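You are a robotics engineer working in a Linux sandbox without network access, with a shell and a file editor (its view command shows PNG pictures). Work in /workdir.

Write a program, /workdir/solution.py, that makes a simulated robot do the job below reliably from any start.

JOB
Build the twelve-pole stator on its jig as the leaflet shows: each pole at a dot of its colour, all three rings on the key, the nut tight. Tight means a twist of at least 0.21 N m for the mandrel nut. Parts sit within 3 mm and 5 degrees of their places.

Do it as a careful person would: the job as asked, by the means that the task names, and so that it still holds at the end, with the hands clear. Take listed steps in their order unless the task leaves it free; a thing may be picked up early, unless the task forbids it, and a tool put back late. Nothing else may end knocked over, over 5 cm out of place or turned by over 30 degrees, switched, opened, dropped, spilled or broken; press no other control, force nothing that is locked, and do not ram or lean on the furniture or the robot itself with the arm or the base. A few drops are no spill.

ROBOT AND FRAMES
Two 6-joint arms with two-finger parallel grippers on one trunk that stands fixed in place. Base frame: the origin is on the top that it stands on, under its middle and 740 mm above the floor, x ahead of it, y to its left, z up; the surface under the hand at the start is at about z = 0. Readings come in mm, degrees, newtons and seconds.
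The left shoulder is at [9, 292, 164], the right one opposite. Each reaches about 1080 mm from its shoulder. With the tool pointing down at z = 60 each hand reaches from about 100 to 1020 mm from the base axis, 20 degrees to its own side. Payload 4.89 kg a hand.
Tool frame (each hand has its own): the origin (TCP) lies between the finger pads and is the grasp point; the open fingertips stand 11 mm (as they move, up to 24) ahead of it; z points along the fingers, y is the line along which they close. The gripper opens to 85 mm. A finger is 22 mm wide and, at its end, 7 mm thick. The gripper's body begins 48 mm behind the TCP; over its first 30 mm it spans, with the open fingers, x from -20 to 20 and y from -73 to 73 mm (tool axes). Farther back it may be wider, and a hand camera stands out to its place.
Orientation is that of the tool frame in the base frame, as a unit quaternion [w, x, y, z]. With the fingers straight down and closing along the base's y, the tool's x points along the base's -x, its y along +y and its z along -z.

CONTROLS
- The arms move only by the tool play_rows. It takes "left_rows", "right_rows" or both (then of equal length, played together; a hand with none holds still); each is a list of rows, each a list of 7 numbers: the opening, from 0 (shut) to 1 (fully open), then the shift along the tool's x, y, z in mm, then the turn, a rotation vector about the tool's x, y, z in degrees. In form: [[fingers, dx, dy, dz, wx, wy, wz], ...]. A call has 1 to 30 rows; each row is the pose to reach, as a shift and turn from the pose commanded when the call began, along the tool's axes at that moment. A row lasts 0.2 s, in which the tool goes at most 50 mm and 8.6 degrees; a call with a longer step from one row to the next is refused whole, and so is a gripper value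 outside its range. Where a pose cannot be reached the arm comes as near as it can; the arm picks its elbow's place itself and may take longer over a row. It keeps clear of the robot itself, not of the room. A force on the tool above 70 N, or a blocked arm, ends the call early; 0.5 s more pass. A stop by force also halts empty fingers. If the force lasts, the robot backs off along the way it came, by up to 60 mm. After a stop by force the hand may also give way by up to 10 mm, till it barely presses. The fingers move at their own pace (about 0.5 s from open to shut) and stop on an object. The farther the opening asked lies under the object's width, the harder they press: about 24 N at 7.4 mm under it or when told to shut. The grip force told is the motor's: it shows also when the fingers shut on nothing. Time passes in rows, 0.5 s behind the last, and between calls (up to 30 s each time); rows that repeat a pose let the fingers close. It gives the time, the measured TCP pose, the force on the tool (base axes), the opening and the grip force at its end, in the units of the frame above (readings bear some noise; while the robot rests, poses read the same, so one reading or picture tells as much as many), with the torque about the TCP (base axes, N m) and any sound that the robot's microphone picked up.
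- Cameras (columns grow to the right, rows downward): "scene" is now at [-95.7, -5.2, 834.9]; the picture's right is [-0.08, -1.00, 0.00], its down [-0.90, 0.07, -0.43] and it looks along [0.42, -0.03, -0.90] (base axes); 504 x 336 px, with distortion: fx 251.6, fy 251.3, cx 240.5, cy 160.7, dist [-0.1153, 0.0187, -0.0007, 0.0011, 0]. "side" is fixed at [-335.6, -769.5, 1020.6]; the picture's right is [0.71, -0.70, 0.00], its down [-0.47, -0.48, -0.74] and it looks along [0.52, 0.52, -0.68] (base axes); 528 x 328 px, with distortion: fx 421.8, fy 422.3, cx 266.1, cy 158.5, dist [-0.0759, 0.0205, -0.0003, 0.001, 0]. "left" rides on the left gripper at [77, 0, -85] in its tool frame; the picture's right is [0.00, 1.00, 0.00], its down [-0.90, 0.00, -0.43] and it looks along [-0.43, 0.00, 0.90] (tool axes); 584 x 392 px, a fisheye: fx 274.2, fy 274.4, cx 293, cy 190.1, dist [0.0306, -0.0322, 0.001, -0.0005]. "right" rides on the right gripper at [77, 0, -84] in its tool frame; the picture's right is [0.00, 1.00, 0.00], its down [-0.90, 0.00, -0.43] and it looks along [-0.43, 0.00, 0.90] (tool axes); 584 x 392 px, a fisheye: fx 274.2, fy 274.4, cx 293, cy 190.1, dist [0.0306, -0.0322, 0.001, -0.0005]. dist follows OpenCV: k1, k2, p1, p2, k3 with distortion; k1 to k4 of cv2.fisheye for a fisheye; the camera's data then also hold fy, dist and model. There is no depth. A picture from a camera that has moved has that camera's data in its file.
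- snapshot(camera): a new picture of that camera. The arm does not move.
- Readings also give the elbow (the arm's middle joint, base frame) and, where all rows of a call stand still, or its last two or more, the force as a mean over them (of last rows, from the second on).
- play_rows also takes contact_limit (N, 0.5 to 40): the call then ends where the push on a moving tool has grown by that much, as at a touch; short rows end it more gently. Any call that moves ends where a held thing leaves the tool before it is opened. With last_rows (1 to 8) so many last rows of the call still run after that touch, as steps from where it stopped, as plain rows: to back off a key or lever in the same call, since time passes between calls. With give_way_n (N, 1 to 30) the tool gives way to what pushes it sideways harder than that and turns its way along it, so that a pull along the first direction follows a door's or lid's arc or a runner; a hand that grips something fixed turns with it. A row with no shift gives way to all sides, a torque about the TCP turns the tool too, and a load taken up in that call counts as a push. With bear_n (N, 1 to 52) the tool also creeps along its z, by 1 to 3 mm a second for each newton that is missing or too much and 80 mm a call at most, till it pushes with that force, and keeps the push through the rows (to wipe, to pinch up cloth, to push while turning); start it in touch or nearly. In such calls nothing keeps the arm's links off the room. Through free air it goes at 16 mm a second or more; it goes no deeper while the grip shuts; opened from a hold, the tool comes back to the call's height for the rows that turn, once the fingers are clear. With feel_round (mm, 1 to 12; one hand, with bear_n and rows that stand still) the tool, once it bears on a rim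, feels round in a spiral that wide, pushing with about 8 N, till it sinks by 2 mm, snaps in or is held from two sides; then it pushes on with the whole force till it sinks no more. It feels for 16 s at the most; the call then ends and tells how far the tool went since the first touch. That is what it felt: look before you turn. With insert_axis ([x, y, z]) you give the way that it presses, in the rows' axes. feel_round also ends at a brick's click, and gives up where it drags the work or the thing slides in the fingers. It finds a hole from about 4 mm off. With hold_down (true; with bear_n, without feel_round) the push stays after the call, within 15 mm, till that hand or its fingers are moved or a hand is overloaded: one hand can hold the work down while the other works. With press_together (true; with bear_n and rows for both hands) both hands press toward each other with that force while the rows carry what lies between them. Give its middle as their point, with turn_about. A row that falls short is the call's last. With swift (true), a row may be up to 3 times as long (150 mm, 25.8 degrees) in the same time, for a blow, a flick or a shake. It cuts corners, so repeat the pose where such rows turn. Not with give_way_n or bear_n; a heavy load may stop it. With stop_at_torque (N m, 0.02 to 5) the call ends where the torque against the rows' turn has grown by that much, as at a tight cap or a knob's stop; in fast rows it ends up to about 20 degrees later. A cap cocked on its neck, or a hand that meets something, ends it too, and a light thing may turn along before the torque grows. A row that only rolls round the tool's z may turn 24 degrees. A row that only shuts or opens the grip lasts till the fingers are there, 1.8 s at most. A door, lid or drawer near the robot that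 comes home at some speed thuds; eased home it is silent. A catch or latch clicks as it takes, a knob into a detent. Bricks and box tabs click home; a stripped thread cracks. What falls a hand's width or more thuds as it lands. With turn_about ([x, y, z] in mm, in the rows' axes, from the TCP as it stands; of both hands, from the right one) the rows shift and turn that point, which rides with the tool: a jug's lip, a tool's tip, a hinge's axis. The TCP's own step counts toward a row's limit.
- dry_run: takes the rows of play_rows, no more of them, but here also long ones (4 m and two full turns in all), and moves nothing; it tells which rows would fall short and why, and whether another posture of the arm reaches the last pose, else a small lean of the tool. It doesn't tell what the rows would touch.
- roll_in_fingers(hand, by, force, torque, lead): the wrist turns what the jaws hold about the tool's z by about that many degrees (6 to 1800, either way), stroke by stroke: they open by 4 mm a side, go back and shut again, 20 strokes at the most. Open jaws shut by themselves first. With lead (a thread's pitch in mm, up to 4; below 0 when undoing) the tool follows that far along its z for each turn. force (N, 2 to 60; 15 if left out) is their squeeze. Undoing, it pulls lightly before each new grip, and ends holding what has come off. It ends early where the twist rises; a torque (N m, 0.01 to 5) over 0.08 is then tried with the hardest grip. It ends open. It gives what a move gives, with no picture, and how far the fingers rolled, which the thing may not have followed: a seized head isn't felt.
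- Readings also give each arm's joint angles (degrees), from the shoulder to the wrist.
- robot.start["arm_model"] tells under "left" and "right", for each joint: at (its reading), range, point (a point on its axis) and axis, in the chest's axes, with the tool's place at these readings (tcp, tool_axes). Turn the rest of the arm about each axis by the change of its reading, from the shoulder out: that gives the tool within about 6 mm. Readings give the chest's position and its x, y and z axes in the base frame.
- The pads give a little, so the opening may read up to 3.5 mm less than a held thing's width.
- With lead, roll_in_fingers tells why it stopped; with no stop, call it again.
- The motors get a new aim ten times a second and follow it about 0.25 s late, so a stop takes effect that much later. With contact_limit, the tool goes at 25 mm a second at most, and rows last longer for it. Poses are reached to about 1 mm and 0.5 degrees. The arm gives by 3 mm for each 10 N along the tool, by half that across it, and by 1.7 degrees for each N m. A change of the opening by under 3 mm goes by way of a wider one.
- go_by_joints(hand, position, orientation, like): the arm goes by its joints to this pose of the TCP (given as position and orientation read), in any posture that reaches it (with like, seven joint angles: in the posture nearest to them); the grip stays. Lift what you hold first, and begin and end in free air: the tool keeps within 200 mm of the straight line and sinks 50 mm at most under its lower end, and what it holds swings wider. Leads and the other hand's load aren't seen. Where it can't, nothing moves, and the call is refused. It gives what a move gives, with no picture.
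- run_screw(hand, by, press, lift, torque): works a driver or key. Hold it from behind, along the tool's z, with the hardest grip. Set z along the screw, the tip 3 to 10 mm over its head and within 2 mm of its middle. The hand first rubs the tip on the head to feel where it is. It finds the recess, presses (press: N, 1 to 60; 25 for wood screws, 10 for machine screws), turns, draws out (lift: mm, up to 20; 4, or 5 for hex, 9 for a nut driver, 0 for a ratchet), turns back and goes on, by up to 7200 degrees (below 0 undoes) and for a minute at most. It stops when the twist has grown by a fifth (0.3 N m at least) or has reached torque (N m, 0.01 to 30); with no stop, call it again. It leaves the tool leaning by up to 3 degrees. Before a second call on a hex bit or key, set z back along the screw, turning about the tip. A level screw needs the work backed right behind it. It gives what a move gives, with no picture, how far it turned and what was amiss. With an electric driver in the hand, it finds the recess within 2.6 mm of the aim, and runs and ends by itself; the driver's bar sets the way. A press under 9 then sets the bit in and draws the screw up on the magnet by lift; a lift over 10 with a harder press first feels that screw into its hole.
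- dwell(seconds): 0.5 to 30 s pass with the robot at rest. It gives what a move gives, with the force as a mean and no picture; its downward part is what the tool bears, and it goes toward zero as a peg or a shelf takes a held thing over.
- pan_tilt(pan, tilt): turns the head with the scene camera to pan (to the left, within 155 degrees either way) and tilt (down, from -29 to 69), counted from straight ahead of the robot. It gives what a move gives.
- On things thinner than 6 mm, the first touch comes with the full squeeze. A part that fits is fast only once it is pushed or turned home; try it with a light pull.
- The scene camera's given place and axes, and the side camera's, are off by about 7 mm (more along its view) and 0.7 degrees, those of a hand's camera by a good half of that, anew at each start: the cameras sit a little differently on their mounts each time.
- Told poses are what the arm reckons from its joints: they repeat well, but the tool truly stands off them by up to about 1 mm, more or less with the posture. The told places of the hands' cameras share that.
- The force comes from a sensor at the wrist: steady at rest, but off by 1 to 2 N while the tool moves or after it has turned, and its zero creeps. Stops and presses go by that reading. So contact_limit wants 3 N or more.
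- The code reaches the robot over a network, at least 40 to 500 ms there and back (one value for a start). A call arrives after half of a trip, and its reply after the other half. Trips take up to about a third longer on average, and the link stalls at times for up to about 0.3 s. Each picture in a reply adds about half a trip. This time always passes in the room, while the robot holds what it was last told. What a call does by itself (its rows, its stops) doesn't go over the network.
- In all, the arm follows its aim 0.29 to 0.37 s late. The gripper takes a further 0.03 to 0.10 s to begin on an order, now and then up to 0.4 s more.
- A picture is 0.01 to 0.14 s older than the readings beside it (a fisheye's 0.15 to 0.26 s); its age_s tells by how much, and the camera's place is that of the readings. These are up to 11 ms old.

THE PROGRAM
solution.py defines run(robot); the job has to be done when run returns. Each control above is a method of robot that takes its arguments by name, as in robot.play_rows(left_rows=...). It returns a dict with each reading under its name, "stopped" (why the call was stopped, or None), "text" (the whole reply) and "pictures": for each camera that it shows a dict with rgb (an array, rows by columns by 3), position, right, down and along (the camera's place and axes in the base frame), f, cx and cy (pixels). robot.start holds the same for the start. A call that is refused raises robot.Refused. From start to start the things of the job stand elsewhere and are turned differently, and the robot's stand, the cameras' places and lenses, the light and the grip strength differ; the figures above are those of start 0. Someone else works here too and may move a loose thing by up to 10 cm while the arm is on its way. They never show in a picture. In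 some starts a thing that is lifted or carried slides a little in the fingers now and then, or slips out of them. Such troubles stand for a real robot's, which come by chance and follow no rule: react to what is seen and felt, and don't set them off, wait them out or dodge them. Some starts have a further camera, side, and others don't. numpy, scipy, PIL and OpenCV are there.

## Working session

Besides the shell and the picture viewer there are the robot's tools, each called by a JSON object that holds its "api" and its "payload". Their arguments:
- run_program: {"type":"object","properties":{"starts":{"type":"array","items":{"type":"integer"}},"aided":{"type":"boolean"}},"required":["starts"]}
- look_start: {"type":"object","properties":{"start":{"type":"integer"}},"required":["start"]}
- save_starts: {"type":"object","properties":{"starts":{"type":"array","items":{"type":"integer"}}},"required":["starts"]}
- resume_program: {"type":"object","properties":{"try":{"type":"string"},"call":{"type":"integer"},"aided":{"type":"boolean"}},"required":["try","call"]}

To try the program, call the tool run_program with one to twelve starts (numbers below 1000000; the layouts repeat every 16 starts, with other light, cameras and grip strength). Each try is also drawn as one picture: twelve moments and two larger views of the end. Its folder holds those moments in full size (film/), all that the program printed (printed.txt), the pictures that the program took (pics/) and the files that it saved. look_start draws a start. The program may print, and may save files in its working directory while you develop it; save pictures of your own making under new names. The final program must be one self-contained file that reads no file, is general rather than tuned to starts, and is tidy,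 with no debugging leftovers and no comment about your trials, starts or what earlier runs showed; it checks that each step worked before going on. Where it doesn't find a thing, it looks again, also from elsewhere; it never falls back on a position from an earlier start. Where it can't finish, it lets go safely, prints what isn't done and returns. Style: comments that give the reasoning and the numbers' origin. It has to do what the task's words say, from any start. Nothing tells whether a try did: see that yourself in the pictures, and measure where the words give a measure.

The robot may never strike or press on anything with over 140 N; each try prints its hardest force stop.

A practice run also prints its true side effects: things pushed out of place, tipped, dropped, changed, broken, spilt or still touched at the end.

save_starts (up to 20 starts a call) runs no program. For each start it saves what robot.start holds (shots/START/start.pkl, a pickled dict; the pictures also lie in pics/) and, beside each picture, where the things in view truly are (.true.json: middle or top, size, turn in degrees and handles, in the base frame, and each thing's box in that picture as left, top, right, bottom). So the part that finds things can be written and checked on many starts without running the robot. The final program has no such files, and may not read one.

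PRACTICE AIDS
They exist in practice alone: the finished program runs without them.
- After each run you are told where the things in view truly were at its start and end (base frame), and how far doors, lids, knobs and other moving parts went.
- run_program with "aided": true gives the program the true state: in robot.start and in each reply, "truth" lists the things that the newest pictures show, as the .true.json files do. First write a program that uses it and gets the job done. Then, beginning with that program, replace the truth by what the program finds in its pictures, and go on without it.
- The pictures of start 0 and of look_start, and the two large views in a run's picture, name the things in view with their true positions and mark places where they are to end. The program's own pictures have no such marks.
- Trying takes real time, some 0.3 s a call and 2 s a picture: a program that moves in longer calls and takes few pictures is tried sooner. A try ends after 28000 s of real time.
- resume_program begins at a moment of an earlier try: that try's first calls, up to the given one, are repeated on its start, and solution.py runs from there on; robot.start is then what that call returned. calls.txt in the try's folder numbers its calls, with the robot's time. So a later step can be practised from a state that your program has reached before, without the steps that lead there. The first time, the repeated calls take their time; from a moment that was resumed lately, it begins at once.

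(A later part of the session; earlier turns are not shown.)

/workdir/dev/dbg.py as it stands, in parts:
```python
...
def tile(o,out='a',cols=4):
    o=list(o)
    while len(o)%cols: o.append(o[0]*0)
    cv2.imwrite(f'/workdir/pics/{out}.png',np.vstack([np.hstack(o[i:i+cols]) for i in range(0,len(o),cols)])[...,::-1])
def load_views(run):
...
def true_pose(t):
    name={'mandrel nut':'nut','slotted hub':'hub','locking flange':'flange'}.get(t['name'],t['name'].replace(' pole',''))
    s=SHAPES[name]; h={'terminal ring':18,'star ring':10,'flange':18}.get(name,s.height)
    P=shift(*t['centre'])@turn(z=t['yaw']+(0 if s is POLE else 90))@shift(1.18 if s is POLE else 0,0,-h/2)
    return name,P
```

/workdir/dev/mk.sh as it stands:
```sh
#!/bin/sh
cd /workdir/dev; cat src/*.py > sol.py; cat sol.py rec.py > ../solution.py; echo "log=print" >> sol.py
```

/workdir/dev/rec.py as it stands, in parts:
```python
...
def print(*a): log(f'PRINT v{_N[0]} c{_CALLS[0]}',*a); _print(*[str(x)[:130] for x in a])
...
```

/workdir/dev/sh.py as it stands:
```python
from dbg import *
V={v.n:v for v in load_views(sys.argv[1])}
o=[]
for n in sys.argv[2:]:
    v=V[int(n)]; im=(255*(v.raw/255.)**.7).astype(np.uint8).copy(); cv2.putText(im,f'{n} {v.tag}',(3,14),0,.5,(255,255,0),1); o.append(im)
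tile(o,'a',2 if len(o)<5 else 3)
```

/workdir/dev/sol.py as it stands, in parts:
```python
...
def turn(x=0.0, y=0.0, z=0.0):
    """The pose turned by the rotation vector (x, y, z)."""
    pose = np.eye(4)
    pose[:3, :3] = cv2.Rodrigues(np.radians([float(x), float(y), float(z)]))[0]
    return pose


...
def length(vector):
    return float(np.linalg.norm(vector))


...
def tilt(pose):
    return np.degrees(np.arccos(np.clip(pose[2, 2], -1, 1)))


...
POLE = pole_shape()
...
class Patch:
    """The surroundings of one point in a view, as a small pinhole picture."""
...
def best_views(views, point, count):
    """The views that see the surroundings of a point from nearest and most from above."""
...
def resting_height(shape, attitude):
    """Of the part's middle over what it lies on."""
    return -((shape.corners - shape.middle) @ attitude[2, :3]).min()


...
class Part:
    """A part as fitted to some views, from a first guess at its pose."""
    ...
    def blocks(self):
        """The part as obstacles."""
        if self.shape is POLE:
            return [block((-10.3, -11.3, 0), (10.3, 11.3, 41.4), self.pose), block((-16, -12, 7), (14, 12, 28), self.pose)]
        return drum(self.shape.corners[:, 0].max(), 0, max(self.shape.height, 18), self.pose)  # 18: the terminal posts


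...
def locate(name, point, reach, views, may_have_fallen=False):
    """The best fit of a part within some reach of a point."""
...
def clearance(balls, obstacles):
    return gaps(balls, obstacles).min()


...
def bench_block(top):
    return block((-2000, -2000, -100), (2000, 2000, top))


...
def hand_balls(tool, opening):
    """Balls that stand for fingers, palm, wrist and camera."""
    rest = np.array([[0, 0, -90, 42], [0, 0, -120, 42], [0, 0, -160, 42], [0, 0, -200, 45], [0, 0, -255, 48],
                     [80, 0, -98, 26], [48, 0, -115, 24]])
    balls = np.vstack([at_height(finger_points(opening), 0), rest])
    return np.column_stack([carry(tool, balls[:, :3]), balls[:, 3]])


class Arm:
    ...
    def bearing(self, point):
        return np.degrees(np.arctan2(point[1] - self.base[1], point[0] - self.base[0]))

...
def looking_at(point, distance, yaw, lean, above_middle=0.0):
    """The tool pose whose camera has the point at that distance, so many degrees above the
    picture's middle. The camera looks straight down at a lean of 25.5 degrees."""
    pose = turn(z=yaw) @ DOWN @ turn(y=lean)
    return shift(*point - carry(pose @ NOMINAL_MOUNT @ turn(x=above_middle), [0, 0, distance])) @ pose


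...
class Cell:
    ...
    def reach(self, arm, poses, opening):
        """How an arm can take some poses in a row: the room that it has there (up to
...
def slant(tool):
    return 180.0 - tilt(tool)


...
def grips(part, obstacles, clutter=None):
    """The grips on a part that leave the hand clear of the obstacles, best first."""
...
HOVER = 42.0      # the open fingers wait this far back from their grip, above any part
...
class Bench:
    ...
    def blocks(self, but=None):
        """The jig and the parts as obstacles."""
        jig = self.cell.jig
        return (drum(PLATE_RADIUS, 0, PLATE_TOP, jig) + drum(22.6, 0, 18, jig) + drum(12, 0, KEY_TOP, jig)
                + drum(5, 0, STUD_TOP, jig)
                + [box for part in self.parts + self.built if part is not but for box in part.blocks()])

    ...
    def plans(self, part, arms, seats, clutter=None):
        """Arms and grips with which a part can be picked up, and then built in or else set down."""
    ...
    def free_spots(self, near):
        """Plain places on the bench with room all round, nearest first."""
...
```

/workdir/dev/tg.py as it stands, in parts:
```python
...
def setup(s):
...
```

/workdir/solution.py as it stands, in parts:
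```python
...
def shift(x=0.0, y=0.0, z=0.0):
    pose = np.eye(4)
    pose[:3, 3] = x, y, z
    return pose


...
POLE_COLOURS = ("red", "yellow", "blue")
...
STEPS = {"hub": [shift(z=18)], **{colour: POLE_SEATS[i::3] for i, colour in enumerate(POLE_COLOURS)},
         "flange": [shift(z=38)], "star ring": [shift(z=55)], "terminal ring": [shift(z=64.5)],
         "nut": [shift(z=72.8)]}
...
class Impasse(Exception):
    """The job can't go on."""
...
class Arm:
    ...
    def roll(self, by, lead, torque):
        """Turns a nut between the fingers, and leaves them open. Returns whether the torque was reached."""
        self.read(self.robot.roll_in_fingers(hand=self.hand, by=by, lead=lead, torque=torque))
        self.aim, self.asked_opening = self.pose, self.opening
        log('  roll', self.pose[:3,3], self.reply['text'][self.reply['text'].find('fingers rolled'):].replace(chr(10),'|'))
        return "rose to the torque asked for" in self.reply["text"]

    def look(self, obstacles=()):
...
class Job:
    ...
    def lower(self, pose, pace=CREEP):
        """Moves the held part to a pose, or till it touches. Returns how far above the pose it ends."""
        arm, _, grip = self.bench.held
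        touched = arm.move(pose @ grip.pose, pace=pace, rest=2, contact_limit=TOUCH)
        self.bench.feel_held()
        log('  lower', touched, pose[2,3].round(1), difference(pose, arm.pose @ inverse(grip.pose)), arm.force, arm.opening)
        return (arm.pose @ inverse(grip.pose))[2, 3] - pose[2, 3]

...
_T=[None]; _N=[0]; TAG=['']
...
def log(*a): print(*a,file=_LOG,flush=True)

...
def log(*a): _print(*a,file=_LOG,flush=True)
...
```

View /workdir/pics/a.png

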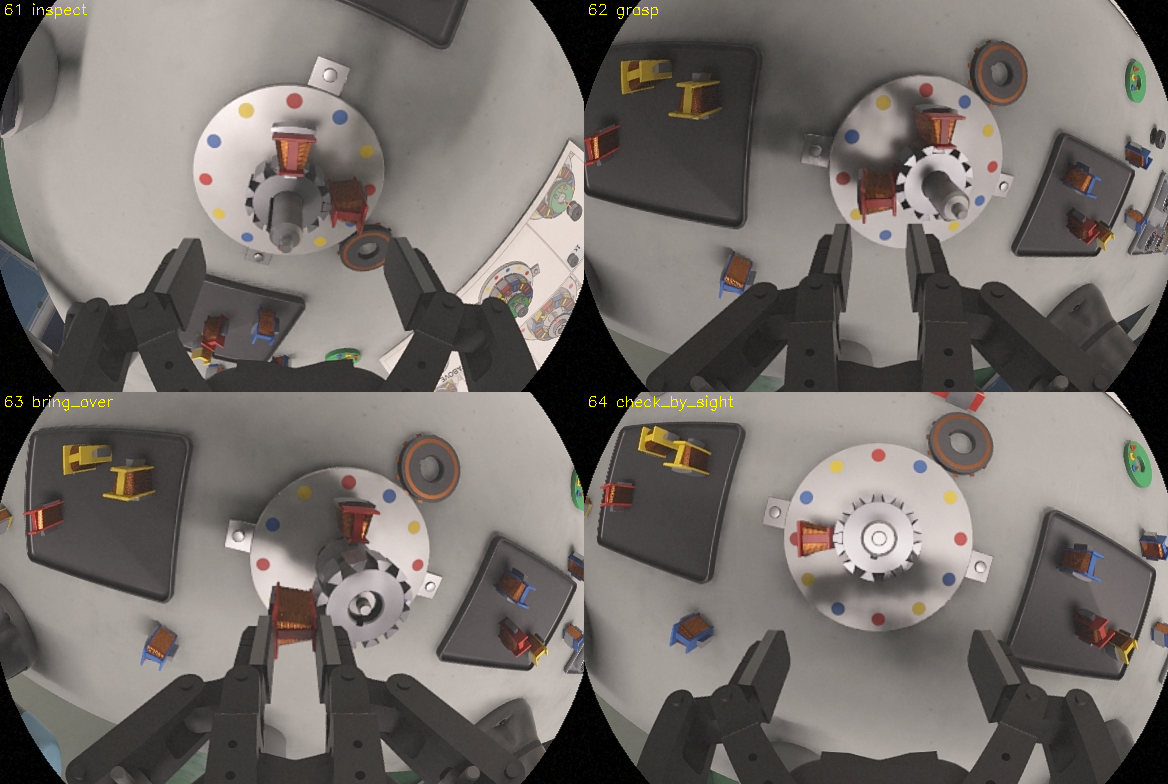

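```bash
cd /workdir/dev
cat > x_nut.py <<'E'

# ---- dev only: nut experiment
for _c in POLE_COLOURS: STEPS[_c]=[]
def _nut(self, seat):
    arm,_,_=self.bench.held
    self.lower(seat @ shift(z=14), pace=3); self.lower(seat, pace=1)
    self.bench.held=None
    def st(tag):
        r=arm.reply; v=arm.look(); t=[(t['centre'],t['yaw'],t['tilt']) for t in _T[0] if 'nut' in t['name'] or 'term' in t['name']]
        log('NUT',tag,t,len(_T[0]),r[arm.hand+'_moment'])
    for i in range(5):
        arm.roll(900,1.25,0.12)
        if 'stopped' in arm.reply['text']: break
    log(arm.reply['text'])
    st(0.12)
    for tq in (.21,.21,.35,.35,.35,.5,.5,.7,1.0,1.5,2.5):
        arm.roll(120,1.25,tq); st(tq)
    raise Impasse('experiment over')
Job.screw_on_nut=_nut
E
sh mk.sh; cat x_nut.py >> ../solution.py; grep -n "STEPS" src/*.py | head -20
```

```text
src/b_shapes.py:169:STEPS = {"hub": [shift(z=18)], **{colour: POLE_SEATS[i::3] for i, colour in enumerate(POLE_COLOURS)},
src/i_bench.py:86:            return sum(part.name == name for part in known) < len(STEPS[name])
src/j_job.py:14:        self.to_do = {name: list(seats) for name, seats in STEPS.items()}
```

{"api": "run_program", "payload": {"starts": [10,14,4], "aided": true}}

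```text
start 10: the program ran to its end; ended at 843 s after 304 calls; force stops 0; side effects: none; picture: runs/019_start10/film.png
truly, at the start (base frame, mm): slotted hub middle [133.0, 37.0, 10.0], turned -128.0 degrees; red pole middle [257.0, -232.0, 25.0], turned 154.0 degrees; yellow pole middle [364.0, 340.0, 25.0], turned -163.0 degrees; blue pole middle [317.0, 261.0, 25.0], turned -163.0 degrees; red pole middle [199.0, -145.0, 25.0], turned 167.0 degrees; yellow pole middle [337.0, 86.0, 21.0], turned 53.0 degrees; blue pole middle [356.0, -417.0, 21.0], turned 85.0 degrees; red pole middle [357.0, 157.0, 21.0], turned 2.0 degrees; yellow pole middle [382.0, 281.0, 25.0], turned -163.0 degrees; blue pole middle [417.0, -370.0, 21.0], turned -170.0 degrees; red pole middle [173.0, 219.0, 21.0], turned 131.0 degrees; yellow pole middle [185.0, -206.0, 25.0], turned 167.0 degrees; blue pole middle [249.0, -175.0, 25.0], turned 139.0 degrees; locking flange middle [420.0, 29.0, 9.0], turned 7.0 degrees; star ring middle [459.0, -133.0, 5.0], turned -55.0 degrees; terminal ring middle [559.0, -204.0, 9.0], turned 24.0 degrees
truly, at the end (base frame, mm): slotted hub middle [275.0, 20.0, 28.0], turned 90.0 degrees; red pole middle [257.0, -232.0, 25.0], turned 154.0 degrees; yellow pole middle [364.0, 340.0, 25.0], turned -163.0 degrees; blue pole middle [317.0, 261.0, 25.0], turned -163.0 degrees; red pole middle [199.0, -145.0, 25.0], turned 167.0 degrees; yellow pole middle [337.0, 86.0, 21.0], turned 53.0 degrees; blue pole middle [356.0, -417.0, 21.0], turned 85.0 degrees; red pole middle [357.0, 157.0, 21.0], turned 2.0 degrees; yellow pole middle [382.0, 281.0, 25.0], turned -163.0 degrees; blue pole middle [417.0, -370.0, 21.0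], turned -170.0 degrees; red pole middle [173.0, 219.0, 21.0], turned 131.0 degrees; yellow pole middle [185.0, -206.0, 25.0], turned 167.0 degrees; blue pole middle [249.0, -175.0, 25.0], turned 139.0 degrees; locking flange middle [275.0, 20.0, 47.0], turned 90.0 degrees; star ring middle [275.0, 20.0, 59.0], turned 90.0 degrees; terminal ring middle [275.0, 20.0, 73.0], turned 89.0 degrees
Stopped: experiment over.
Not built in: 1 x nut

start 14: the program ran to its end; ended at 798 s after 305 calls; force stops 0; side effects: none; picture: runs/019_start14/film.png
truly, at the start (base frame, mm): slotted hub middle [417.0, -82.0, 10.0], turned -78.0 degrees; red pole middle [264.0, -272.0, 25.0], turned -13.0 degrees; yellow pole middle [345.0, 323.0, 21.0], turned -66.0 degrees; blue pole middle [59.0, 117.0, 21.0], turned -30.0 degrees; red pole middle [159.0, -214.0, 25.0], turned 80.0 degrees; yellow pole middle [405.0, 49.0, 21.0], turned -95.0 degrees; blue pole middle [298.0, -415.0, 21.0], turned 174.0 degrees; red pole middle [128.0, 149.0, 21.0], turned -108.0 degrees; yellow pole middle [307.0, 205.0, 25.0], turned 180.0 degrees; blue pole middle [256.0, -318.0, 25.0], turned -172.0 degrees; red pole middle [256.0, 273.0, 25.0], turned -17.0 degrees; yellow pole middle [171.0, -282.0, 25.0], turned -15.0 degrees; blue pole middle [346.0, -89.0, 21.0], turned 147.0 degrees; locking flange middle [170.0, -62.0, 9.0], turned 112.0 degrees; star ring middle [476.0, -186.0, 5.0], turned -157.0 degrees; terminal ring middle [432.0, -297.0, 9.0], turned 88.0 degrees
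truly, at the end (base frame, mm): slotted hub middle [275.0, -30.0, 28.0], turned 90.0 degrees; red pole middle [264.0, -272.0, 25.0], turned -13.0 degrees; yellow pole middle [345.0, 323.0, 21.0], turned -66.0 degrees; blue pole middle [59.0, 117.0, 21.0], turned -30.0 degrees; red pole middle [159.0, -214.0, 25.0], turned 80.0 degrees; yellow pole middle [405.0, 49.0, 21.0], turned -95.0 degrees; blue pole middle [298.0, -415.0, 21.0], turned 174.0 degrees; red pole middle [128.0, 149.0, 21.0], turned -108.0 degrees; yellow pole middle [307.0, 205.0, 25.0], turned 180.0 degrees; blue pole middle [256.0, -318.0, 25.0], turned -172.0 degrees; red pole middle [256.0, 273.0, 25.0], turned -17.0 degrees; yellow pole middle [171.0, -282.0, 25.0], turned -15.0 degrees; blue pole middle [346.0, -89.0, 21.0], turned 147.0 degrees; locking flange middle [275.0, -30.0, 46.0], turned 90.0 degrees; star ring middle [275.0, -30.0, 59.0], turned 90.0 degrees; terminal ring middle [275.0, -30.0, 73.0], turned 90.0 degrees
Stopped: experiment over.
Not built in: 1 x nut

start 4: the program ran to its end; ended at 854 s after 304 calls; force stops 0; side effects: none; picture: runs/019_start4/film.png
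truly, at the start (base frame, mm): slotted hub middle [402.0, -102.0, 10.0], turned -56.0 degrees; red pole middle [318.0, -213.0, 25.0], turned 172.0 degrees; yellow pole middle [298.0, 244.0, 25.0], turned 14.0 degrees; blue pole middle [66.0, 55.0, 21.0], turned 150.0 degrees; red pole middle [67.0, -78.0, 21.0], turned 179.0 degrees; yellow pole middle [194.0, -77.0, 21.0], turned 92.0 degrees; blue pole middle [229.0, -298.0, 25.0], turned -149.0 degrees; red pole middle [180.0, 65.0, 21.0], turned 91.0 degrees; yellow pole middle [246.0, 215.0, 25.0], turned 134.0 degrees; blue pole middle [292.0, -339.0, 25.0], turned -147.0 degrees; red pole middle [233.0, 276.0, 25.0], turned 177.0 degrees; yellow pole middle [233.0, -227.0, 25.0], turned -48.0 degrees; blue pole middle [306.0, -113.0, 22.0], turned 122.0 degrees; locking flange middle [417.0, 191.0, 9.0], turned -45.0 degrees; star ring middle [390.0, -196.0, 5.0], turned -89.0 degrees; terminal ring middle [420.0, -275.0, 9.0], turned 105.0 degrees
truly, at the end (base frame, mm): slotted hub middle [275.0, -30.0, 28.0], turned 90.0 degrees; red pole middle [318.0, -213.0, 25.0], turned 172.0 degrees; yellow pole middle [298.0, 244.0, 25.0], turned 14.0 degrees; blue pole middle [66.0, 55.0, 21.0], turned 150.0 degrees; red pole middle [67.0, -78.0, 21.0], turned 179.0 degrees; yellow pole middle [194.0, -77.0, 21.0], turned 92.0 degrees; blue pole middle [229.0, -298.0, 25.0], turned -149.0 degrees; red pole middle [180.0, 65.0, 21.0], turned 91.0 degrees; yellow pole middle [246.0, 215.0, 25.0], turned 134.0 degrees; blue pole middle [292.0, -339.0, 25.0], turned -147.0 degrees; red pole middle [233.0, 276.0, 25.0], turned 177.0 degrees; yellow pole middle [233.0, -227.0, 25.0], turned -48.0 degrees; blue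 pole middle [306.0, -113.0, 22.0], turned 122.0 degrees; locking flange middle [275.0, -30.0, 46.0], turned 91.0 degrees; star ring middle [275.0, -30.0, 59.0], turned 90.0 degrees; terminal ring middle [275.0, -30.0, 73.0], turned 90.0 degrees
Stopped: experiment over.
Not built in: 1 x nut
```

```bash
cd /workdir; for s in 10 14 4; do echo == $s; grep -h "NUT\|  roll\|HEARD" runs/019_start$s/log.txt | sed 's/fingers rolled//; s/the twist at the wrist//' | cut -c1-200; done
```

```text
== 10
  roll [274.7  19.9 113.6] : 900.0|strokes: 6
  roll [274.1  19.6 110.7] : 900.0|strokes: 7
  roll [274.5  19.5 109.1] : 354.0|strokes: 5|stopped:  rose to the torque asked for
NUT 0.12 [([275.0, 20.0, 73.0], 89.0, 0)] 16 [0.18, -0.17, -0.12]
  roll [274.4  19.5 109.2] : 0.0|strokes: 2|stopped:  rose to the torque asked for
NUT 0.21 [([275.0, 20.0, 73.0], 89.0, 0)] 16 [0.18, -0.16, -0.13]
  roll [274.4  19.6 109.2] : 0.0|strokes: 2|stopped:  rose to the torque asked for
NUT 0.21 [([275.0, 20.0, 73.0], 89.0, 0)] 16 [0.24, -0.24, -0.14]
  roll [274.4  19.7 109.2] : 0.0|strokes: 2|stopped:  rose to the torque asked for
NUT 0.35 [([275.0, 20.0, 73.0], 89.0, 0)] 16 [0.19, -0.22, -0.14]
  roll [274.3  19.7 109.1] : 0.0|strokes: 2|stopped:  rose to the torque asked for
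NUT 0.35 [([275.0, 20.0, 73.0], 89.0, 0)] 16 [0.26, -0.22, -0.15]
  roll [274.2  19.7 109.1] : 0.0|strokes: 2|stopped:  rose to the torque asked for
NUT 0.35 [([275.0, 20.0, 73.0], 89.0, 0)] 16 [0.23, -0.22, -0.15]
  roll [274.   20.6 109. ] : 120.0|strokes: 2
NUT 0.5 [([275.0, 20.0, 73.0], 89.0, 0)] 16 [0.47, -0.45, -0.37]
  roll [274.7  19.7 108.6] : 120.0|strokes: 2
NUT 0.5 [([275.0, 20.0, 73.0], 89.0, 0)] 16 [0.51, -0.45, -0.38]
  roll [274.8  20.2 108.6] : 120.0|strokes: 2
NUT 0.7 [([275.0, 20.0, 73.0], 89.0, 0)] 16 [0.56, -0.46, -0.37]
  roll [274.8  19.9 108.3] : 120.0|strokes: 2
NUT 1.0 [([275.0, 20.0, 73.0], 89.0, 0)] 16 [0.52, -0.4, -0.37]
  roll [274.7  20.3 108. ] : 120.0|strokes: 2
NUT 1.5 [([275.0, 20.0, 73.0], 89.0, 0)] 16 [0.58, -0.46, -0.38]
  roll [274.8  19.9 107.9] : 120.0|strokes: 2
NUT 2.5 [([275.0, 20.0, 73.0], 89.0, 0)] 16 [0.48, -0.51, -0.36]
== 14
  roll [275.5 -30.1 114.8] : 900.0|strokes: 6
  roll [274.6 -30.2 111.9] : 900.0|strokes: 7
  roll [275.  -30.  110.8] : 336.0|strokes: 5|stopped:  rose to the torque asked for
NUT 0.12 [([275.0, -30.0, 73.0], 90.0, 0)] 16 [-0.05, 0.3, 0.04]
  roll [275.  -29.9 111. ] : 0.0|strokes: 2|stopped:  rose to the torque asked for
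NUT 0.21 [([275.0, -30.0, 73.0], 90.0, 0)] 16 [-0.06, 0.32, 0.03]
  roll [275.2 -29.8 111.2] : 0.0|strokes: 2|stopped:  rose to the torque asked for
NUT 0.21 [([275.0, -30.0, 73.0], 90.0, 0)] 16 [-0.05, 0.42, 0.04]
  roll [275.2 -29.8 111.3] : 0.0|strokes: 2|stopped:  rose to the torque asked for
NUT 0.35 [([275.0, -30.0, 73.0], 90.0, 0)] 16 [0.0, 0.31, 0.04]
  roll [275.2 -29.7 111.5] : 0.0|strokes: 2|stopped:  rose to the torque asked for
NUT 0.35 [([275.0, -30.0, 73.0], 90.0, 0)] 16 [-0.03, 0.45, 0.03]
  roll [275.3 -29.6 111.6] : 0.0|strokes: 2|stopped:  rose to the torque asked for
NUT 0.35 [([275.0, -30.0, 73.0], 90.0, 0)] 16 [0.0, 0.43, 0.04]
  roll [275.3 -29.6 111.7] : 0.0|strokes: 2|stopped:  rose to the torque asked for
NUT 0.5 [([275.0, -30.0, 73.0], 90.0, 0)] 16 [0.04, 0.51, 0.04]
  roll [274.7 -29.8 111.3] : 120.0|strokes: 5
NUT 0.5 [([275.0, -30.0, 73.0], 90.0, 0)] 16 [0.17, 1.2, 0.14]
  roll [275.  -30.  111.4] : 120.0|strokes: 2
NUT 0.7 [([275.0, -30.0, 73.0], 90.0, 0)] 16 [0.12, 1.08, 0.12]
  roll [275.  -30.  111.2] : 120.0|strokes: 2
NUT 1.0 [([275.0, -30.0, 73.0], 90.0, 0)] 16 [0.19, 1.13, 0.12]
  roll [275.1 -30.3 110.9] : 120.0|strokes: 2
NUT 1.5 [([275.0, -30.0, 73.0], 90.0, 0)] 16 [0.06, 1.1, 0.11]
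  roll [275.1 -30.1 110.5] : 120.0|strokes: 2
NUT 2.5 [([275.0, -30.0, 73.0], 90.0, 0)] 16 [0.15, 1.17, 0.11]
== 4
  roll [275.  -29.8 112.2] : 890.0|strokes: 6
  roll [275.1 -30.  108.2] : 900.0|strokes: 6
  roll [274.8 -30.4 106.4] : 361.0|strokes: 5|stopped:  rose to the torque asked for
NUT 0.12 [([275.0, -30.0, 73.0], 90.0, 0)] 16 [-0.76, -0.53, -0.14]
  roll [274.8 -30.4 106.4] : 1.0|strokes: 2|stopped:  rose to the torque asked for
NUT 0.21 [([275.0, -30.0, 73.0], 90.0, 0)] 16 [-0.75, -0.47, -0.15]
  roll [274.8 -30.3 106.5] : 0.0|strokes: 2|stopped:  rose to the torque asked for
NUT 0.21 [([275.0, -30.0, 73.0], 90.0, 0)] 16 [-0.78, -0.43, -0.13]
  roll [274.8 -30.3 106.4] : 0.0|strokes: 2|stopped:  rose to the torque asked for
NUT 0.35 [([275.0, -30.0, 73.0], 90.0, 0)] 16 [-0.65, -0.45, -0.13]
  roll [275.2 -29.6 106. ] : 120.0|strokes: 3
NUT 0.35 [([275.0, -30.0, 73.0], 90.0, 0)] 16 [-0.09, -0.09, -0.05]
  roll [275.3 -30.  105.9] : 0.0|strokes: 2|stopped:  rose to the torque asked for
NUT 0.35 [([275.0, -30.0, 73.0], 90.0, 0)] 16 [-0.35, -0.24, -0.1]
  roll [275.9 -30.6 105.1] : 120.0|strokes: 2
NUT 0.5 [([275.0, -30.0, 73.0], 90.0, 0)] 16 [-0.13, -0.11, -0.04]
  roll [275.4 -31.3 105. ] : 120.0|strokes: 2
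NUT 0.5 [([275.0, -30.0, 73.0], 90.0, 0)] 16 [-0.1, -0.13, -0.03]
  roll [275.3 -30.8 105.1] : 120.0|strokes: 2
NUT 0.7 [([275.0, -30.0, 73.0], 90.0, 0)] 16 [-0.12, -0.08, -0.03]
  roll [275.3 -31.9 105. ] : 120.0|strokes: 2
NUT 1.0 [([275.0, -30.0, 73.0], 90.0, 0)] 16 [-0.09, -0.13, -0.02]
  roll [275.2 -30.7 105. ] : 120.0|strokes: 2
NUT 1.5 [([275.0, -30.0, 73.0], 90.0, 0)] 16 [-0.11, -0.09, -0.05]
  roll [275.8 -31.6 104.7] : 120.0|strokes: 2
NUT 2.5 [([275.0, -30.0, 73.0], 90.0, 0)] 16 [-0.15, -0.13, -0.06]
```

```bash
cd /workdir
grep -c HEARD runs/018*/log.txt; grep -h HEARD runs/018*/log.txt | cut -c10-80 | cut -d' ' -f2- | sort | uniq -c; tail -12 runs/018_start13/log.txt | cut -c1-250; cat dev/sd1.py dev/sd2.py dev/tg.py
```

```text
runs/018_start10/log.txt:1
runs/018_start13/log.txt:0
runs/018_start14/log.txt:0
runs/018_start15/log.txt:1
runs/018_start2/log.txt:0
runs/018_start5/log.txt:0
      2 heard: thud
  pinch 2.1 [ 0.39 -0.08 -0.38] T [ 0.6 -0.2 -0.5] yaw -3 t0
  turned 2.1 [-1.29 -0.02  0.13] T [ 0.9  0.8 -0.5] yaw 0 t0
  twists 65 [-0.5, 1.5, -0.5, 0.5, -0.5, -0.5] 
INSPECT v68 c422 cpu94 right yellow [256.44 223.07  24.89] -8 0 true yellow pole [256.0, 222.0, 25.0] y-8.0 t0
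  grasp c432 [-0.   -0.12 56.71] slant 0 0 20.8 31.6 True
PRINT v69 c437 yellow: DROPPED at [ 39.   9. 169.]
stock 10 yell 266,46 t105 m0.9; blue 284,-130 t1 m0.7; star 380,-111 t1 m1.6; blue 1,-230 t1 m0.7; yell 179,-209 t1 m0.6; blue 255,-315 t1 m0.6; blue 209,253 t1 m1.1; flan 96,-2 t1 m1.5; nut 463,-221 t3 m1.3; term 364,-215 t1 m1.0
INSPECT v73 c456 cpu105 right yellow [266.11  45.69  15.62] -59 104 true yellow pole [265.0, 46.0, 15.0] y-59.0 t104
  grasp c468 [ -1.2  -23.74  23.75] slant 60 51 30.0 41.0 False
PRINT v74 c469 Stopped: there is no place to set a part down.
PRINT v74 c476 Not built in: 2 x yellow pole, 4 x blue pole, 1 x flange, 1 x star ring, 1 x terminal ring, 1 x nut
END cpu 147
from tg import *
j=setup(8); b=j.bench; c=j.cell
b.parts=[p for p in b.parts if p.name not in('hub','red','yellow')]
b.views=[v for v in load_views('017_start8') if v.tag in('cal','survey')]
t=time.time(); S=list(b.free_spots(np.array([170,-136,60.]))); print(len(S),time.time()-t); print([tuple(map(int,s[:2])) for s in S])
p=Part.__new__(Part); p.name='yellow'; p.shape=POLE; att=turn(z=157)@turn(y=90); p.pose=shift(170,-136,resting_height(p.shape,att))@att@shift(*-p.shape.middle)
G=[g for g in grips(p,c.fixtures+b.blocks()) if tilt(g.resting)<1 and g.width==25]
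obstacles = b.blocks() + [block((-2000, -2000, -100), (2000, 2000, -10))]
seen=set()
for g in G:
  key=(round(slant(g.pose)),g.pose[2,0]>0)
  if key in seen: continue
  seen.add(key)
  for arm in c.arms:
    n=[0,0,0,0]
    for point in S[::3]:
        for yaw in range(0,360,30):
            attitude=turn(z=yaw)@g.resting; tool=shift(*point[:2], resting_height(p.shape, attitude)) @ attitude @ shift(*-p.shape.middle)@g.pose
            way = [shift(z=60) @ tool, tool, shift(z=5) @ tool @ shift(z=-HOVER)]; r=c.reach(arm,way,g.opening)
            n[0 if not r else 1 if r[0]<15 else 2 if clearance(hand_balls(tool, g.opening), obstacles) < 8 else 3]+=1
    print(key,g.pose[:3,3],arm.hand,n)
from tg import *
j=setup(8); b=j.bench; c=j.cell; arm=c.arms[1]
for sl in(45,50,55,60):
  row=[]
  for yaw in range(0,360,30):
    tool=shift(420,100,30)@turn(z=yaw)@DOWN@turn(y=sl); r=c.reach(arm,[shift(z=60)@tool,tool],36); q=arm.solve(tool)
    row.append(None if q is None else (round(r[0]) if r else -1,round(min(min(s[2],e[2])-rr for s,e,rr in arm.links(q)[1][2:]))))
  print(sl,tool[2,0].round(2),row)
from dbg import *
import json
class R: pass
def setup(s):
    r=R(); r.start=pickle.load(open(f'../shots/{s}/start.pkl','rb')); j=Job(r); c=j.cell
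    c.jig=shift(*{2:(225,-30),13:(225,-30),8:(275,20),10:(275,20),15:(275,20)}.get(s,(275,-30)))@turn(z=180); c.fixtures+=walls(c.jig)
    for a in c.arms: a.jig=c.jig; a.joints=parked(10.); a.parked_at=10.
    th={}
    for f in glob.glob(f'../shots/{s}/pics/*.true.json'):
        for t in json.load(open(f))['things']: th[(t['name'],tuple(t['centre']))]=t
    for t in th.values():
        p=Part.__new__(Part); p.name,p.pose=true_pose(t); p.shape=SHAPES[p.name]
        if t['tilt']>30: p.pose=shift(283.5,92.9,20)@turn(z=84)@turn(y=56)@shift(z=-20.7)
        j.bench.parts.append(p)
    return j
if __name__=='__main__':
  for s in map(int,sys.argv[1:]):
    j=setup(s); b=j.bench; t0=time.time()
    for p in b.parts:
        t=time.time(); pl=next(b.plans(p,b.arms_for(p.middle),STEPS[p.name]),None)
        if pl is None: print(s,p.name,p.middle,'NONE',round(time.time()-t,1)); continue
        a,g=pl
        if slant(g.pose)>1 or not g.fit_to_build or g.opening-g.width<10 or time.time()-t>5: print(s,p.name,p.middle,a.hand,g.pose[:3,3],round(slant(g.pose)),round(slant(p.pose@g.pose)),g.width,g.opening,g.fit_to_build,round(time.time()-t,1))
    print(s,'time',round(time.time()-t0))
```

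```bash
cd /workdir; grep -v "lower\|dots\|sight\|twists" runs/018_start2/log.txt | cut -c1-210 | sed -n 4,45p
```

```text
stock 17 yell 248,126 t1 m1.0; red -17,227 t5 m0.6; blue 189,235 t3 m0.6; yell 251,223 t1 m0.8; red 196,134 t0 m0.8; yell 163,339 t1 m1.0; red 256,-264 t1 m0.8; yell 53,-252 t1 m0.7; blue 256,-329 t2 m0.5; red 
INSPECT v24 c90 cpu43 left hub [351.17  34.71   9.73] 129 0 true slotted hub [351.0, 36.0, 10.0] y39.0 t0
  grasp c100 [ 0.    0.19 24.47] slant 0 0 58.0 69.0 True
  held 0.1 [-0.1 -0.1 -0.1] 0.2 [1.36 0.61] TRUE v25 [1.  0.4 0.2] yaw 0 t0
  press 0.6 [-0.83  1.71 10.35]
INSPECT v29 c126 cpu50 left red [ 255.4  -266.18   24.43] 180 0 true red pole [257.0, -265.0, 25.0] y180.0 t0
  grasp c136 [ 0.    0.03 57.34] slant 0 0 20.8 31.6 True
PRINT v30 c141 red: DROPPED at [-38. -12. 160.]
stock 15 blue 301,-79 t4 m0.9; blue 76,-180 t1 m1.0; red 154,-110 t3 m0.9; yell 248,126 t1 m1.0; red -17,227 t5 m0.6; blue 189,235 t3 m0.6; yell 251,223 t1 m0.8; red 196,134 t0 m0.8; yell 163,339 t1 m1.0; yell 
comb v35 red [(array([184., -42.,  36.]), 7, np.float64(0.79)), (array([ 154., -110.,   20.]), 3, np.float64(0.89)), (array([-17., 227.,  25.]), 5, np.float64(0.65)), (array([196., 134.,  24.]), 0, np.float64(0
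  press -0.4 [-1.72  0.4   5.47]
INSPECT v39 c177 cpu74 left red [ 154.14 -108.52   20.52] 82 0 true red pole [154.0, -109.0, 21.0] y82.0 t0
  grasp c187 [ 0.    0.1  57.12] slant 0 0 20.8 31.6 True
  held 0.2 [-0.9  0.   1.7] 0.2 [1.42 0.6 ] TRUE v40 [ 0.8 -0.9 -0.2] yaw 0 t0
  press 0.7 [-0.35  2.02 10.36]
INSPECT v46 c224 cpu82 right red [195.67 136.14  25.29] -179 0 true red pole [197.0, 136.0, 25.0] y-179.0 t0
  grasp c236 [-0.   -0.63 57.55] slant 0 0 20.8 31.6 True
  held 0.5 [-0.1 -0.1  1. ] 0.3 [1.18 0.48] TRUE v47 [ 0.2 -0.3  0.1] yaw 0 t0
  press 0.1 [-2.68 -1.36 10.74]
PRINT v52 c272 red: it is not where it was
stock 13 red -61,314 t1 m1.1; blue 301,-79 t4 m0.9; blue 76,-180 t1 m1.0; yell 248,126 t1 m1.0; blue 189,235 t3 m0.6; yell 251,223 t1 m0.8; yell 163,339 t1 m1.0; yell 53,-252 t1 m0.7; blue 256,-329 t2 m0.5; fla
  unreachable [-57.64 293.85 138.59] (row 10: the arm would meet the other arm; short by 5.0 mm and 0.0 degrees; no clear posture reaches the last 
  unreachable [-57.64 293.85 138.59] (row 10: the arm would meet the other arm; short by 4.0 mm and 0.0 degrees; no clear posture reaches the last 
PRINT v55 c321 red: no grip on it is in reach
  unreachable [-72.94 297.42 138.59] (row 11: the arm would meet the other arm; short by 4.0 mm and 0.0 degrees; another posture of the arm reaches
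  unreachable [-57.64 293.85 138.59] (row 11: the arm would meet the other arm; short by 4.0 mm and 0.0 degrees; no clear posture reaches the last 
PRINT v55 c327 red: no grip on it is in reach
  unreachable [-72.94 297.42 138.59] (row 11: the arm would meet the other arm; short by 4.0 mm and 0.0 degrees; another posture of the arm reaches
  unreachable [-57.64 293.85 138.59] (row 11: the arm would meet the other arm; short by 4.0 mm and 0.0 degrees; no clear posture reaches the last 
PRINT v55 c333 red: no grip on it is in reach
  unreachable [-72.94 297.42 138.59] (row 11: the arm would meet the other arm; short by 4.0 mm and 0.0 degrees; another posture of the arm reaches
  unreachable [-57.64 293.85 138.59] (row 11: the arm would meet the other arm; short by 4.0 mm and 0.0 degrees; no clear posture reaches the last 
PRINT v55 c339 red: no grip on it is in reach
  unreachable [-72.94 297.42 138.59] (row 11: the arm would meet the other arm; short by 10.0 mm and 1.0 degrees; another posture of the arm reache
  unreachable [-57.64 293.85 138.59] (row 11: the arm would meet the other arm; short by 4.0 mm and 0.0 degrees; no clear posture reaches the last 
PRINT v55 c345 red: no grip on it is in reach
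  unreachable [-72.94 297.42 138.59] (row 11: the arm would meet the other arm; short by 4.0 mm and 0.0 degrees; another posture of the arm reaches
  unreachable [-57.64 293.85 138.59] (row 11: the arm would meet the other arm; short by 4.0 mm and 0.0 degrees; no clear posture reaches the last 
PRINT v55 c351 red: no grip on it is in reach
  unreachable [-72.94 297.42 138.59] (row 11: the arm would meet the other arm; short by 4.0 mm and 0.0 degrees; another posture of the arm reaches
  unreachable [-57.64 293.85 138.59] (row 11: the arm would meet the other arm; short by 4.0 mm and 0.0 degrees; no clear posture reaches the last 
PRINT v55 c357 red: no grip on it is in reach
```

```bash
cd /workdir/dev; export OMP_NUM_THREADS=1; cat > q2.py <<'E'
from tg import *
j=setup(2); b=j.bench; c=j.cell
b.parts=[p for p in b.parts if p.name not in('hub','red')]
v=[v for v in load_views('018_start2') if v.n in(52,53,54)]
t=[t for t in v[-1].truth if 'red' in t['name'] and t['centre'][0]<0][0]; print(t['centre'],t['yaw'],[(x.hand,x.tool[:3,3]) for x in v])
p=Part.__new__(Part); p.name,p.pose=true_pose(t); p.shape=POLE
t0=time.time()
for a,g in itertools.islice(b.plans(p,c.arms,STEPS['red']),8):
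    tool=p.pose@g.pose; print(a.hand,g.pose[:3,3],round(slant(g.pose)),tool[:3,2],g.width,g.fit_to_build,c.reach(a,[tool@shift(z=-42),tool],g.opening)[::2],round(time.time()-t0))
for a in c.arms:
  for dist in(160,210,280):
    for lean in(25,10,-6,-20):
      print(a.hand,dist,lean,[ (lambda r: int(r[0]) if r else '.')(c.reach(a,[looking_at(p.middle,dist,a.bearing(p.middle)+yaw,lean,10)],85)) for yaw in range(-180,180,45)])
E
python3 q2.py; python3 sh.py 018_start2 52 53
```

```text
[-60.0, 315.0, 21.0] -90.0 [('right', array([-18. , 227.2, 236.1])), ('right', array([ 21.1, 242.2, 232.1])), ('right', array([-11.4, 278.3, 195.7]))]
right [13.2  -0.   31.32] 15 [ 0.    0.26 -0.97] 25.0 False (np.float64(19.07070158174257), -12.0) 2
right [ 6.44  0.   33.13] 15 [ 0.    0.26 -0.97] 25.0 False (np.float64(17.392366454754267), -12.0) 2
right [19.96 -0.   29.51] 15 [ 0.    0.26 -0.97] 25.0 False (20.0, -12.0) 2
right [ 6.14  0.   55.62] 15 [ 0.    0.26 -0.97] 22.6 False (np.float64(15.70497147966367), -12.0) 4
right [13.35 -0.   55.46] 15 [ 0.    0.26 -0.97] 22.6 False (np.float64(17.20842626893321), -12.0) 4
right [20.6  -0.   55.46] 15 [ 0.    0.26 -0.97] 22.6 False (np.float64(18.709778088335923), -12.0) 6
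left [19.61  0.   27.61] 45 [-0.    0.71 -0.71] 25.0 False (20.0, 10.0) 6
left [14.67  0.   32.56] 45 [-0.    0.71 -0.71] 25.0 False (20.0, 10.0) 7
left 160 25 ['.', '.', '.', '.', '.', '.', '.', '.']
left 160 10 ['.', '.', '.', '.', '.', '.', '.', '.']
left 160 -6 ['.', '.', '.', '.', '.', '.', '.', '.']
left 160 -20 ['.', '.', '.', '.', '.', '.', '.', '.']
left 210 25 ['.', '.', '.', '.', '.', '.', '.', '.']
left 210 10 ['.', '.', '.', '.', '.', '.', '.', '.']
left 210 -6 ['.', '.', '.', '.', '.', '.', '.', '.']
left 210 -20 ['.', '.', '.', '.', '.', '.', '.', '.']
left 280 25 ['.', '.', '.', '.', '.', '.', '.', '.']
left 280 10 ['.', '.', '.', '.', '.', '.', '.', '.']
left 280 -6 ['.', '.', '.', '.', '.', '.', '.', '.']
left 280 -20 ['.', '.', '.', '.', '.', '.', '.', '.']
right 160 25 ['.', 8, '.', '.', '.', '.', '.', '.']
right 160 10 ['.', '.', '.', '.', '.', '.', 7, 20]
right 160 -6 ['.', '.', '.', '.', '.', '.', '.', '.']
right 160 -20 ['.', '.', '.', 14, '.', '.', '.', '.']
right 210 25 ['.', 9, '.', '.', '.', '.', '.', '.']
right 210 10 ['.', '.', '.', '.', '.', '.', 4, 20]
right 210 -6 ['.', '.', '.', '.', '.', '.', '.', '.']
right 210 -20 ['.', '.', 18, 20, 20, '.', '.', '.']
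right 280 25 ['.', 20, '.', '.', '.', '.', '.', 10]
right 280 10 [6, '.', '.', '.', '.', '.', '.', 20]
right 280 -6 ['.', '.', '.', 5, 7, '.', '.', '.']
right 280 -20 ['.', '.', 13, 20, 11, 16, '.', '.']
```

View /workdir/pics/a.png

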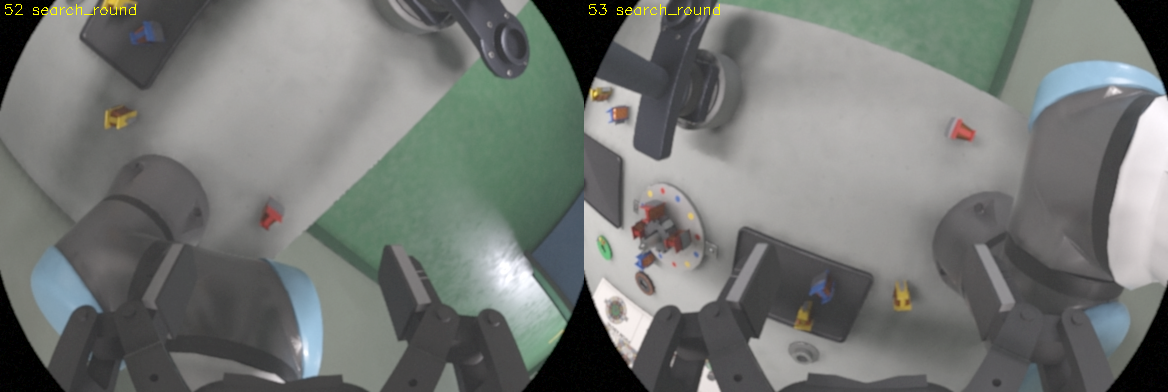

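```bash
cd /workdir/dev; export OMP_NUM_THREADS=1; cat > q3.py <<'E'
from tg import *
j=setup(13); b=j.bench; c=j.cell
V=load_views('018_start13'); b.views=[v for v in V if v.tag in('cal','survey')]
T=[v for v in V if v.n==73][0].truth
b.parts=[p for p in b.parts if any(length(p.middle-t['centre'])<10 for t in T) or p.name in('blue','nut')]
S=list(b.free_spots(np.array([266,46,60.]))); print(len(S),[tuple(map(int,s[:2])) for s in S])
p=Part.__new__(Part); p.name='yellow'; p.shape=POLE
vs=[v for v in V if v.n in(71,72)]
p=locate('yellow',np.array([266,46,15.]),12,vs,True); print(p.pose)
G=[g for g in grips(p,c.fixtures+b.blocks()) if length(g.pose[:3,3]-[-1.2,-23.74,23.75])<2]
obstacles = b.blocks() + [bench_block(-10)]
for g in G:
  print(g.pose,tilt(g.resting))
  for arm in c.arms:
    n=[0,0,0,0]
    for point in S:
        for yaw in range(0,360,30):
            attitude=turn(z=yaw)@g.resting; tool=shift(*point[:2], resting_height(p.shape, attitude)) @ attitude @ shift(*-p.shape.middle)@g.pose
            way = [shift(z=60) @ tool, tool, shift(z=5) @ tool @ shift(z=-HOVER)]; r=c.reach(arm,way,g.opening)
            n[0 if not r else 1 if r[0]<8 else 2 if clearance(hand_balls(tool, g.opening), obstacles) < 8 else 3]+=1
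    print(arm.hand,n)
E
python3 q3.py
```

```text
91 [(380, 0), (380, -20), (400, 0), (400, -20), (380, 160), (400, 160), (360, 200), (400, 180), (380, 200), (420, 160), (360, 220), (400, 200), (420, 180), (380, 220), (360, 240), (420, 200), (400, 220), (380, 240), (420, 220), (360, 260), (400, 240), (380, 260), (420, 240), (400, 260), (420, 260), (400, 280), (440, 260), (420, 280), (440, 280), (420, 300), (440, 300), (420, 320), (440, 320), (420, 340), (260, 380), (280, 380), (240, 380), (440, 340), (420, 360), (460, 340), (340, -300), (360, -300), (440, 360), (420, -280), (380, -300), (420, 380), (460, 360), (440, -280), (400, -300), (340, -320), (440, 380), (360, -320), (420, -300), (460, -280), (480, 360), (380, -320), (460, 380), (440, -300), (400, -320), (480, -280), (340, -340), (460, -300), (480, 380), (420, -320), (360, -340), (380, -340), (440, -320), (480, -300), (400, -340), (340, -360), (460, -320), (420, -340), (360, -360), (380, -360), (440, -340), (480, -320), (400, -360), (460, -340), (340, -380), (420, -360), (360, -380), (380, -380), (480, -340), (440, -360), (400, -380), (460, -360), (420, -380), (480, -360), (440, -380), (460, -380), (480, -380)]
[[  0.47  -0.03   0.88 247.85]
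 [ -0.78  -0.49   0.4   37.42]
 [  0.42  -0.87  -0.25  20.86]
 [  0.     0.     0.     1.  ]]
[[  0.     1.     0.    -1.2 ]
 [  0.5   -0.     0.87 -23.5 ]
 [  0.87   0.    -0.5   23.48]
 [  0.     0.     0.     1.  ]] 1.9999999999999472
left [951, 141, 0, 0]
right [809, 283, 0, 0]
[[ -0.    -1.     0.    -1.2 ]
 [ -0.5    0.     0.87 -23.5 ]
 [ -0.87   0.    -0.5   23.48]
 [  0.     0.     0.     1.  ]] 14.999999999999996
left [721, 31, 91, 249]
right [610, 20, 79, 383]
[[  0.     1.     0.    -1.2 ]
 [  0.26  -0.     0.97 -23.73]
 [  0.97   0.    -0.26  24.36]
 [  0.     0.     0.     1.  ]] 16.99999999999999
left [939, 26, 4, 123]
right [791, 39, 4, 258]
[[ -0.    -1.     0.    -1.2 ]
 [ -0.26   0.     0.97 -23.73]
 [ -0.97   0.    -0.26  24.36]
 [  0.     0.     0.     1.  ]] 29.999999999999993
left [704, 22, 58, 308]
right [595, 16, 43, 438]
[[  0.     1.     0.    -1.2 ]
 [  0.    -0.     1.   -23.78]
 [  1.     0.    -0.    25.  ]
 [  0.     0.     0.     1.  ]] 31.99999999999999
left [932, 25, 3, 132]
right [770, 43, 3, 276]
[[  0.    -1.     0.    -1.2 ]
 [  0.     0.     1.   -23.78]
 [ -1.     0.     0.    25.  ]
 [  0.     0.     0.     1.  ]] 45.0
left [678, 30, 32, 352]
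right [572, 25, 16, 479]
```

```bash
cd /workdir/dev; export OMP_NUM_THREADS=1; cat > q4.py <<'E'
from dbg import *
V=load_views('018_start5'); vs=[v for v in V if 320<=v.n<=344]
m=np.array([452,-243,5.]); vs=best_views(vs,m,6)
P=shift(452,-243,9)@turn(x=180)
o=[]
for v in vs:
    p=Patch(v,m,380,140/380); im=(255*(np.clip(p.rgb,0,255)/255)**.7).astype(np.uint8); cv2.putText(im,str(v.n),(3,14),0,.5,(255,255,0),1); o.append(im)
tile(o,cols=3)
E
python3 q4.py; sed -n '/^def star\|^STAR\|star ring/p' src/b_shapes.py; sed -n '95,172p' src/b_shapes.py
```

```text
SLOT_ANGLES = 15.0 + 30.0 * np.arange(12)  # from the key, of the slots, the dots and the star ring's tabs
def star_ring_shape():
SHAPES = {"hub": hub_shape(), "flange": flange_shape(), "star ring": star_ring_shape(),
         "flange": [shift(z=38)], "star ring": [shift(z=55)], "terminal ring": [shift(z=64.5)],

    def coil(half):
        return mirrored([[half - 3.5, 0.2], [half - 1.1, 1.3], [half, 3.7],
                         [half, 31.2], [half - 1.1, 33.6], [half - 3.5, 34.7]])

    shape = Shape(0, 41.4)
    shape.slab(-16.2, -10.3, dovetail(3.65), STEEL, dovetail(2.0), shades=(0, 0, 1))
    shape.slab(-10.3, -8.45, oblong(6.9, 0, 41.4), PLASTIC, shades=(0, 1))
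    shape.slab(-8.45, 8.45, coil(6.85), COPPER, coil(10.6))
    shape.slab(-8.45, 8.45, oblong(2.9, 34.7, 36.5), PLASTIC, shades=(0, 1))
    shape.slab(8.45, 10.3, oblong(11.3, 0, 41.4), PLASTIC, shades=(0, 1))
    shape.slab(10.3, 12.5, oblong(12.55, 7.5, 27.5), STEEL, shades=(0, 1))
    shape.slab(12.5, 13.85, oblong(12.55, 7.5, 27.5), STEEL, oblong(4.2, 7.5, 27.5), shades=(0, 1))
    return shape.finish()


def hub_shape():
    def slotted(mouth, floor):
        one = [polar(29.0, -15), [28.85, -mouth], [23.2, -floor], [23.2, floor], [28.85, mouth]]
        return np.vstack([turned(one, angle) for angle in SLOT_ANGLES])

    shape = Shape(2, 20.0)
    shape.slab(0, 18, slotted(2.3, 3.75), STEEL, hole=KEYED_BORE, shades=(0, 1, 2, 3, 0))
    shape.slab(18, 20, slotted(2.3, 3.75), STEEL, slotted(2.95, 4.7), hole=KEYED_BORE, shades=(0, 1, 2, 3, 0))
    return shape.finish()


def flange_shape():
    shape = Shape(2, 17.0)
    shape.slab(0, 3.5, circle(28.4), STEEL, hole=KEYED_BORE)
    shape.slab(3.5, 16.7, circle(16.9), STEEL, hole=KEYED_BORE)
    return shape.finish()


def star_ring_shape():
    shape = Shape(2, 9.0)
    for angle in SLOT_ANGLES:
        shape.slab(0, 0.5, turned(oblong(2, 26, 29.2), angle), COPPER)
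        shape.tones = 1  # the tabs all look alike
    shape.tones = 3
    shape.slab(0.5, 8.4, circle(27.0), PLASTIC, hole=KEYED_BORE)
    shape.slab(8.4, 8.6, circle(24.05), COPPER, hole=circle(21.05))
    return shape.finish()


POSTS = {"blue": 34.3, "yellow": 0.0, "red": -34.3}  # the terminal ring's, from its keyway


def terminal_ring_shape():
    shape = Shape(2, 8.0)
    shape.slab(0, 8, circle(28.5), PLASTIC, hole=KEYED_BORE)
    for angle in POSTS.values():
        shape.slab(8, 11.5, circle(4.3, 16) + polar(23.0, angle), STEEL)
    return shape.finish()


def nut_shape():
    shape = Shape(2, 22.5)
    for start, end, radius in ((-0.1, 0, 4.3), (0, 2.2, 13.9), (2.2, 11.8, 8.0), (11.8, 22.5, 14.5), (22.5, 22.6, 4.3)):
        shape.slab(start, end, circle(radius, 32), STEEL)  # the bore shows as a dark disc at each end
    return shape.finish()


POLE_COLOURS = ("red", "yellow", "blue")
POLE = pole_shape()
SHAPES = {"hub": hub_shape(), "flange": flange_shape(), "star ring": star_ring_shape(),
          "terminal ring": terminal_ring_shape(), "nut": nut_shape(), **dict.fromkeys(POLE_COLOURS, POLE)}

# The jig's origin lies on the bench under the mandrel; its x axis points to the key.
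PLATE_RADIUS, PLATE_TOP, POLES_TOP, KEY_TOP, STUD_TOP = 75.0, 10.0, 52.0, 71.0, 82.0
DOTS = at_height(polar(64.0, SLOT_ANGLES), PLATE_TOP)
DOT_COLOURS = POLE_COLOURS * 4
POLE_SEATS = [turn(z=angle) @ shift(39.7, 0, 10.3) for angle in SLOT_ANGLES]
# The leaflet's steps: each part with its seats in the jig's frame. The parts stack up on the mandrel's collar.
STEPS = {"hub": [shift(z=18)], **{colour: POLE_SEATS[i::3] for i, colour in enumerate(POLE_COLOURS)},
         "flange": [shift(z=38)], "star ring": [shift(z=55)], "terminal ring": [shift(z=64.5)],
         "nut": [shift(z=72.8)]}
```

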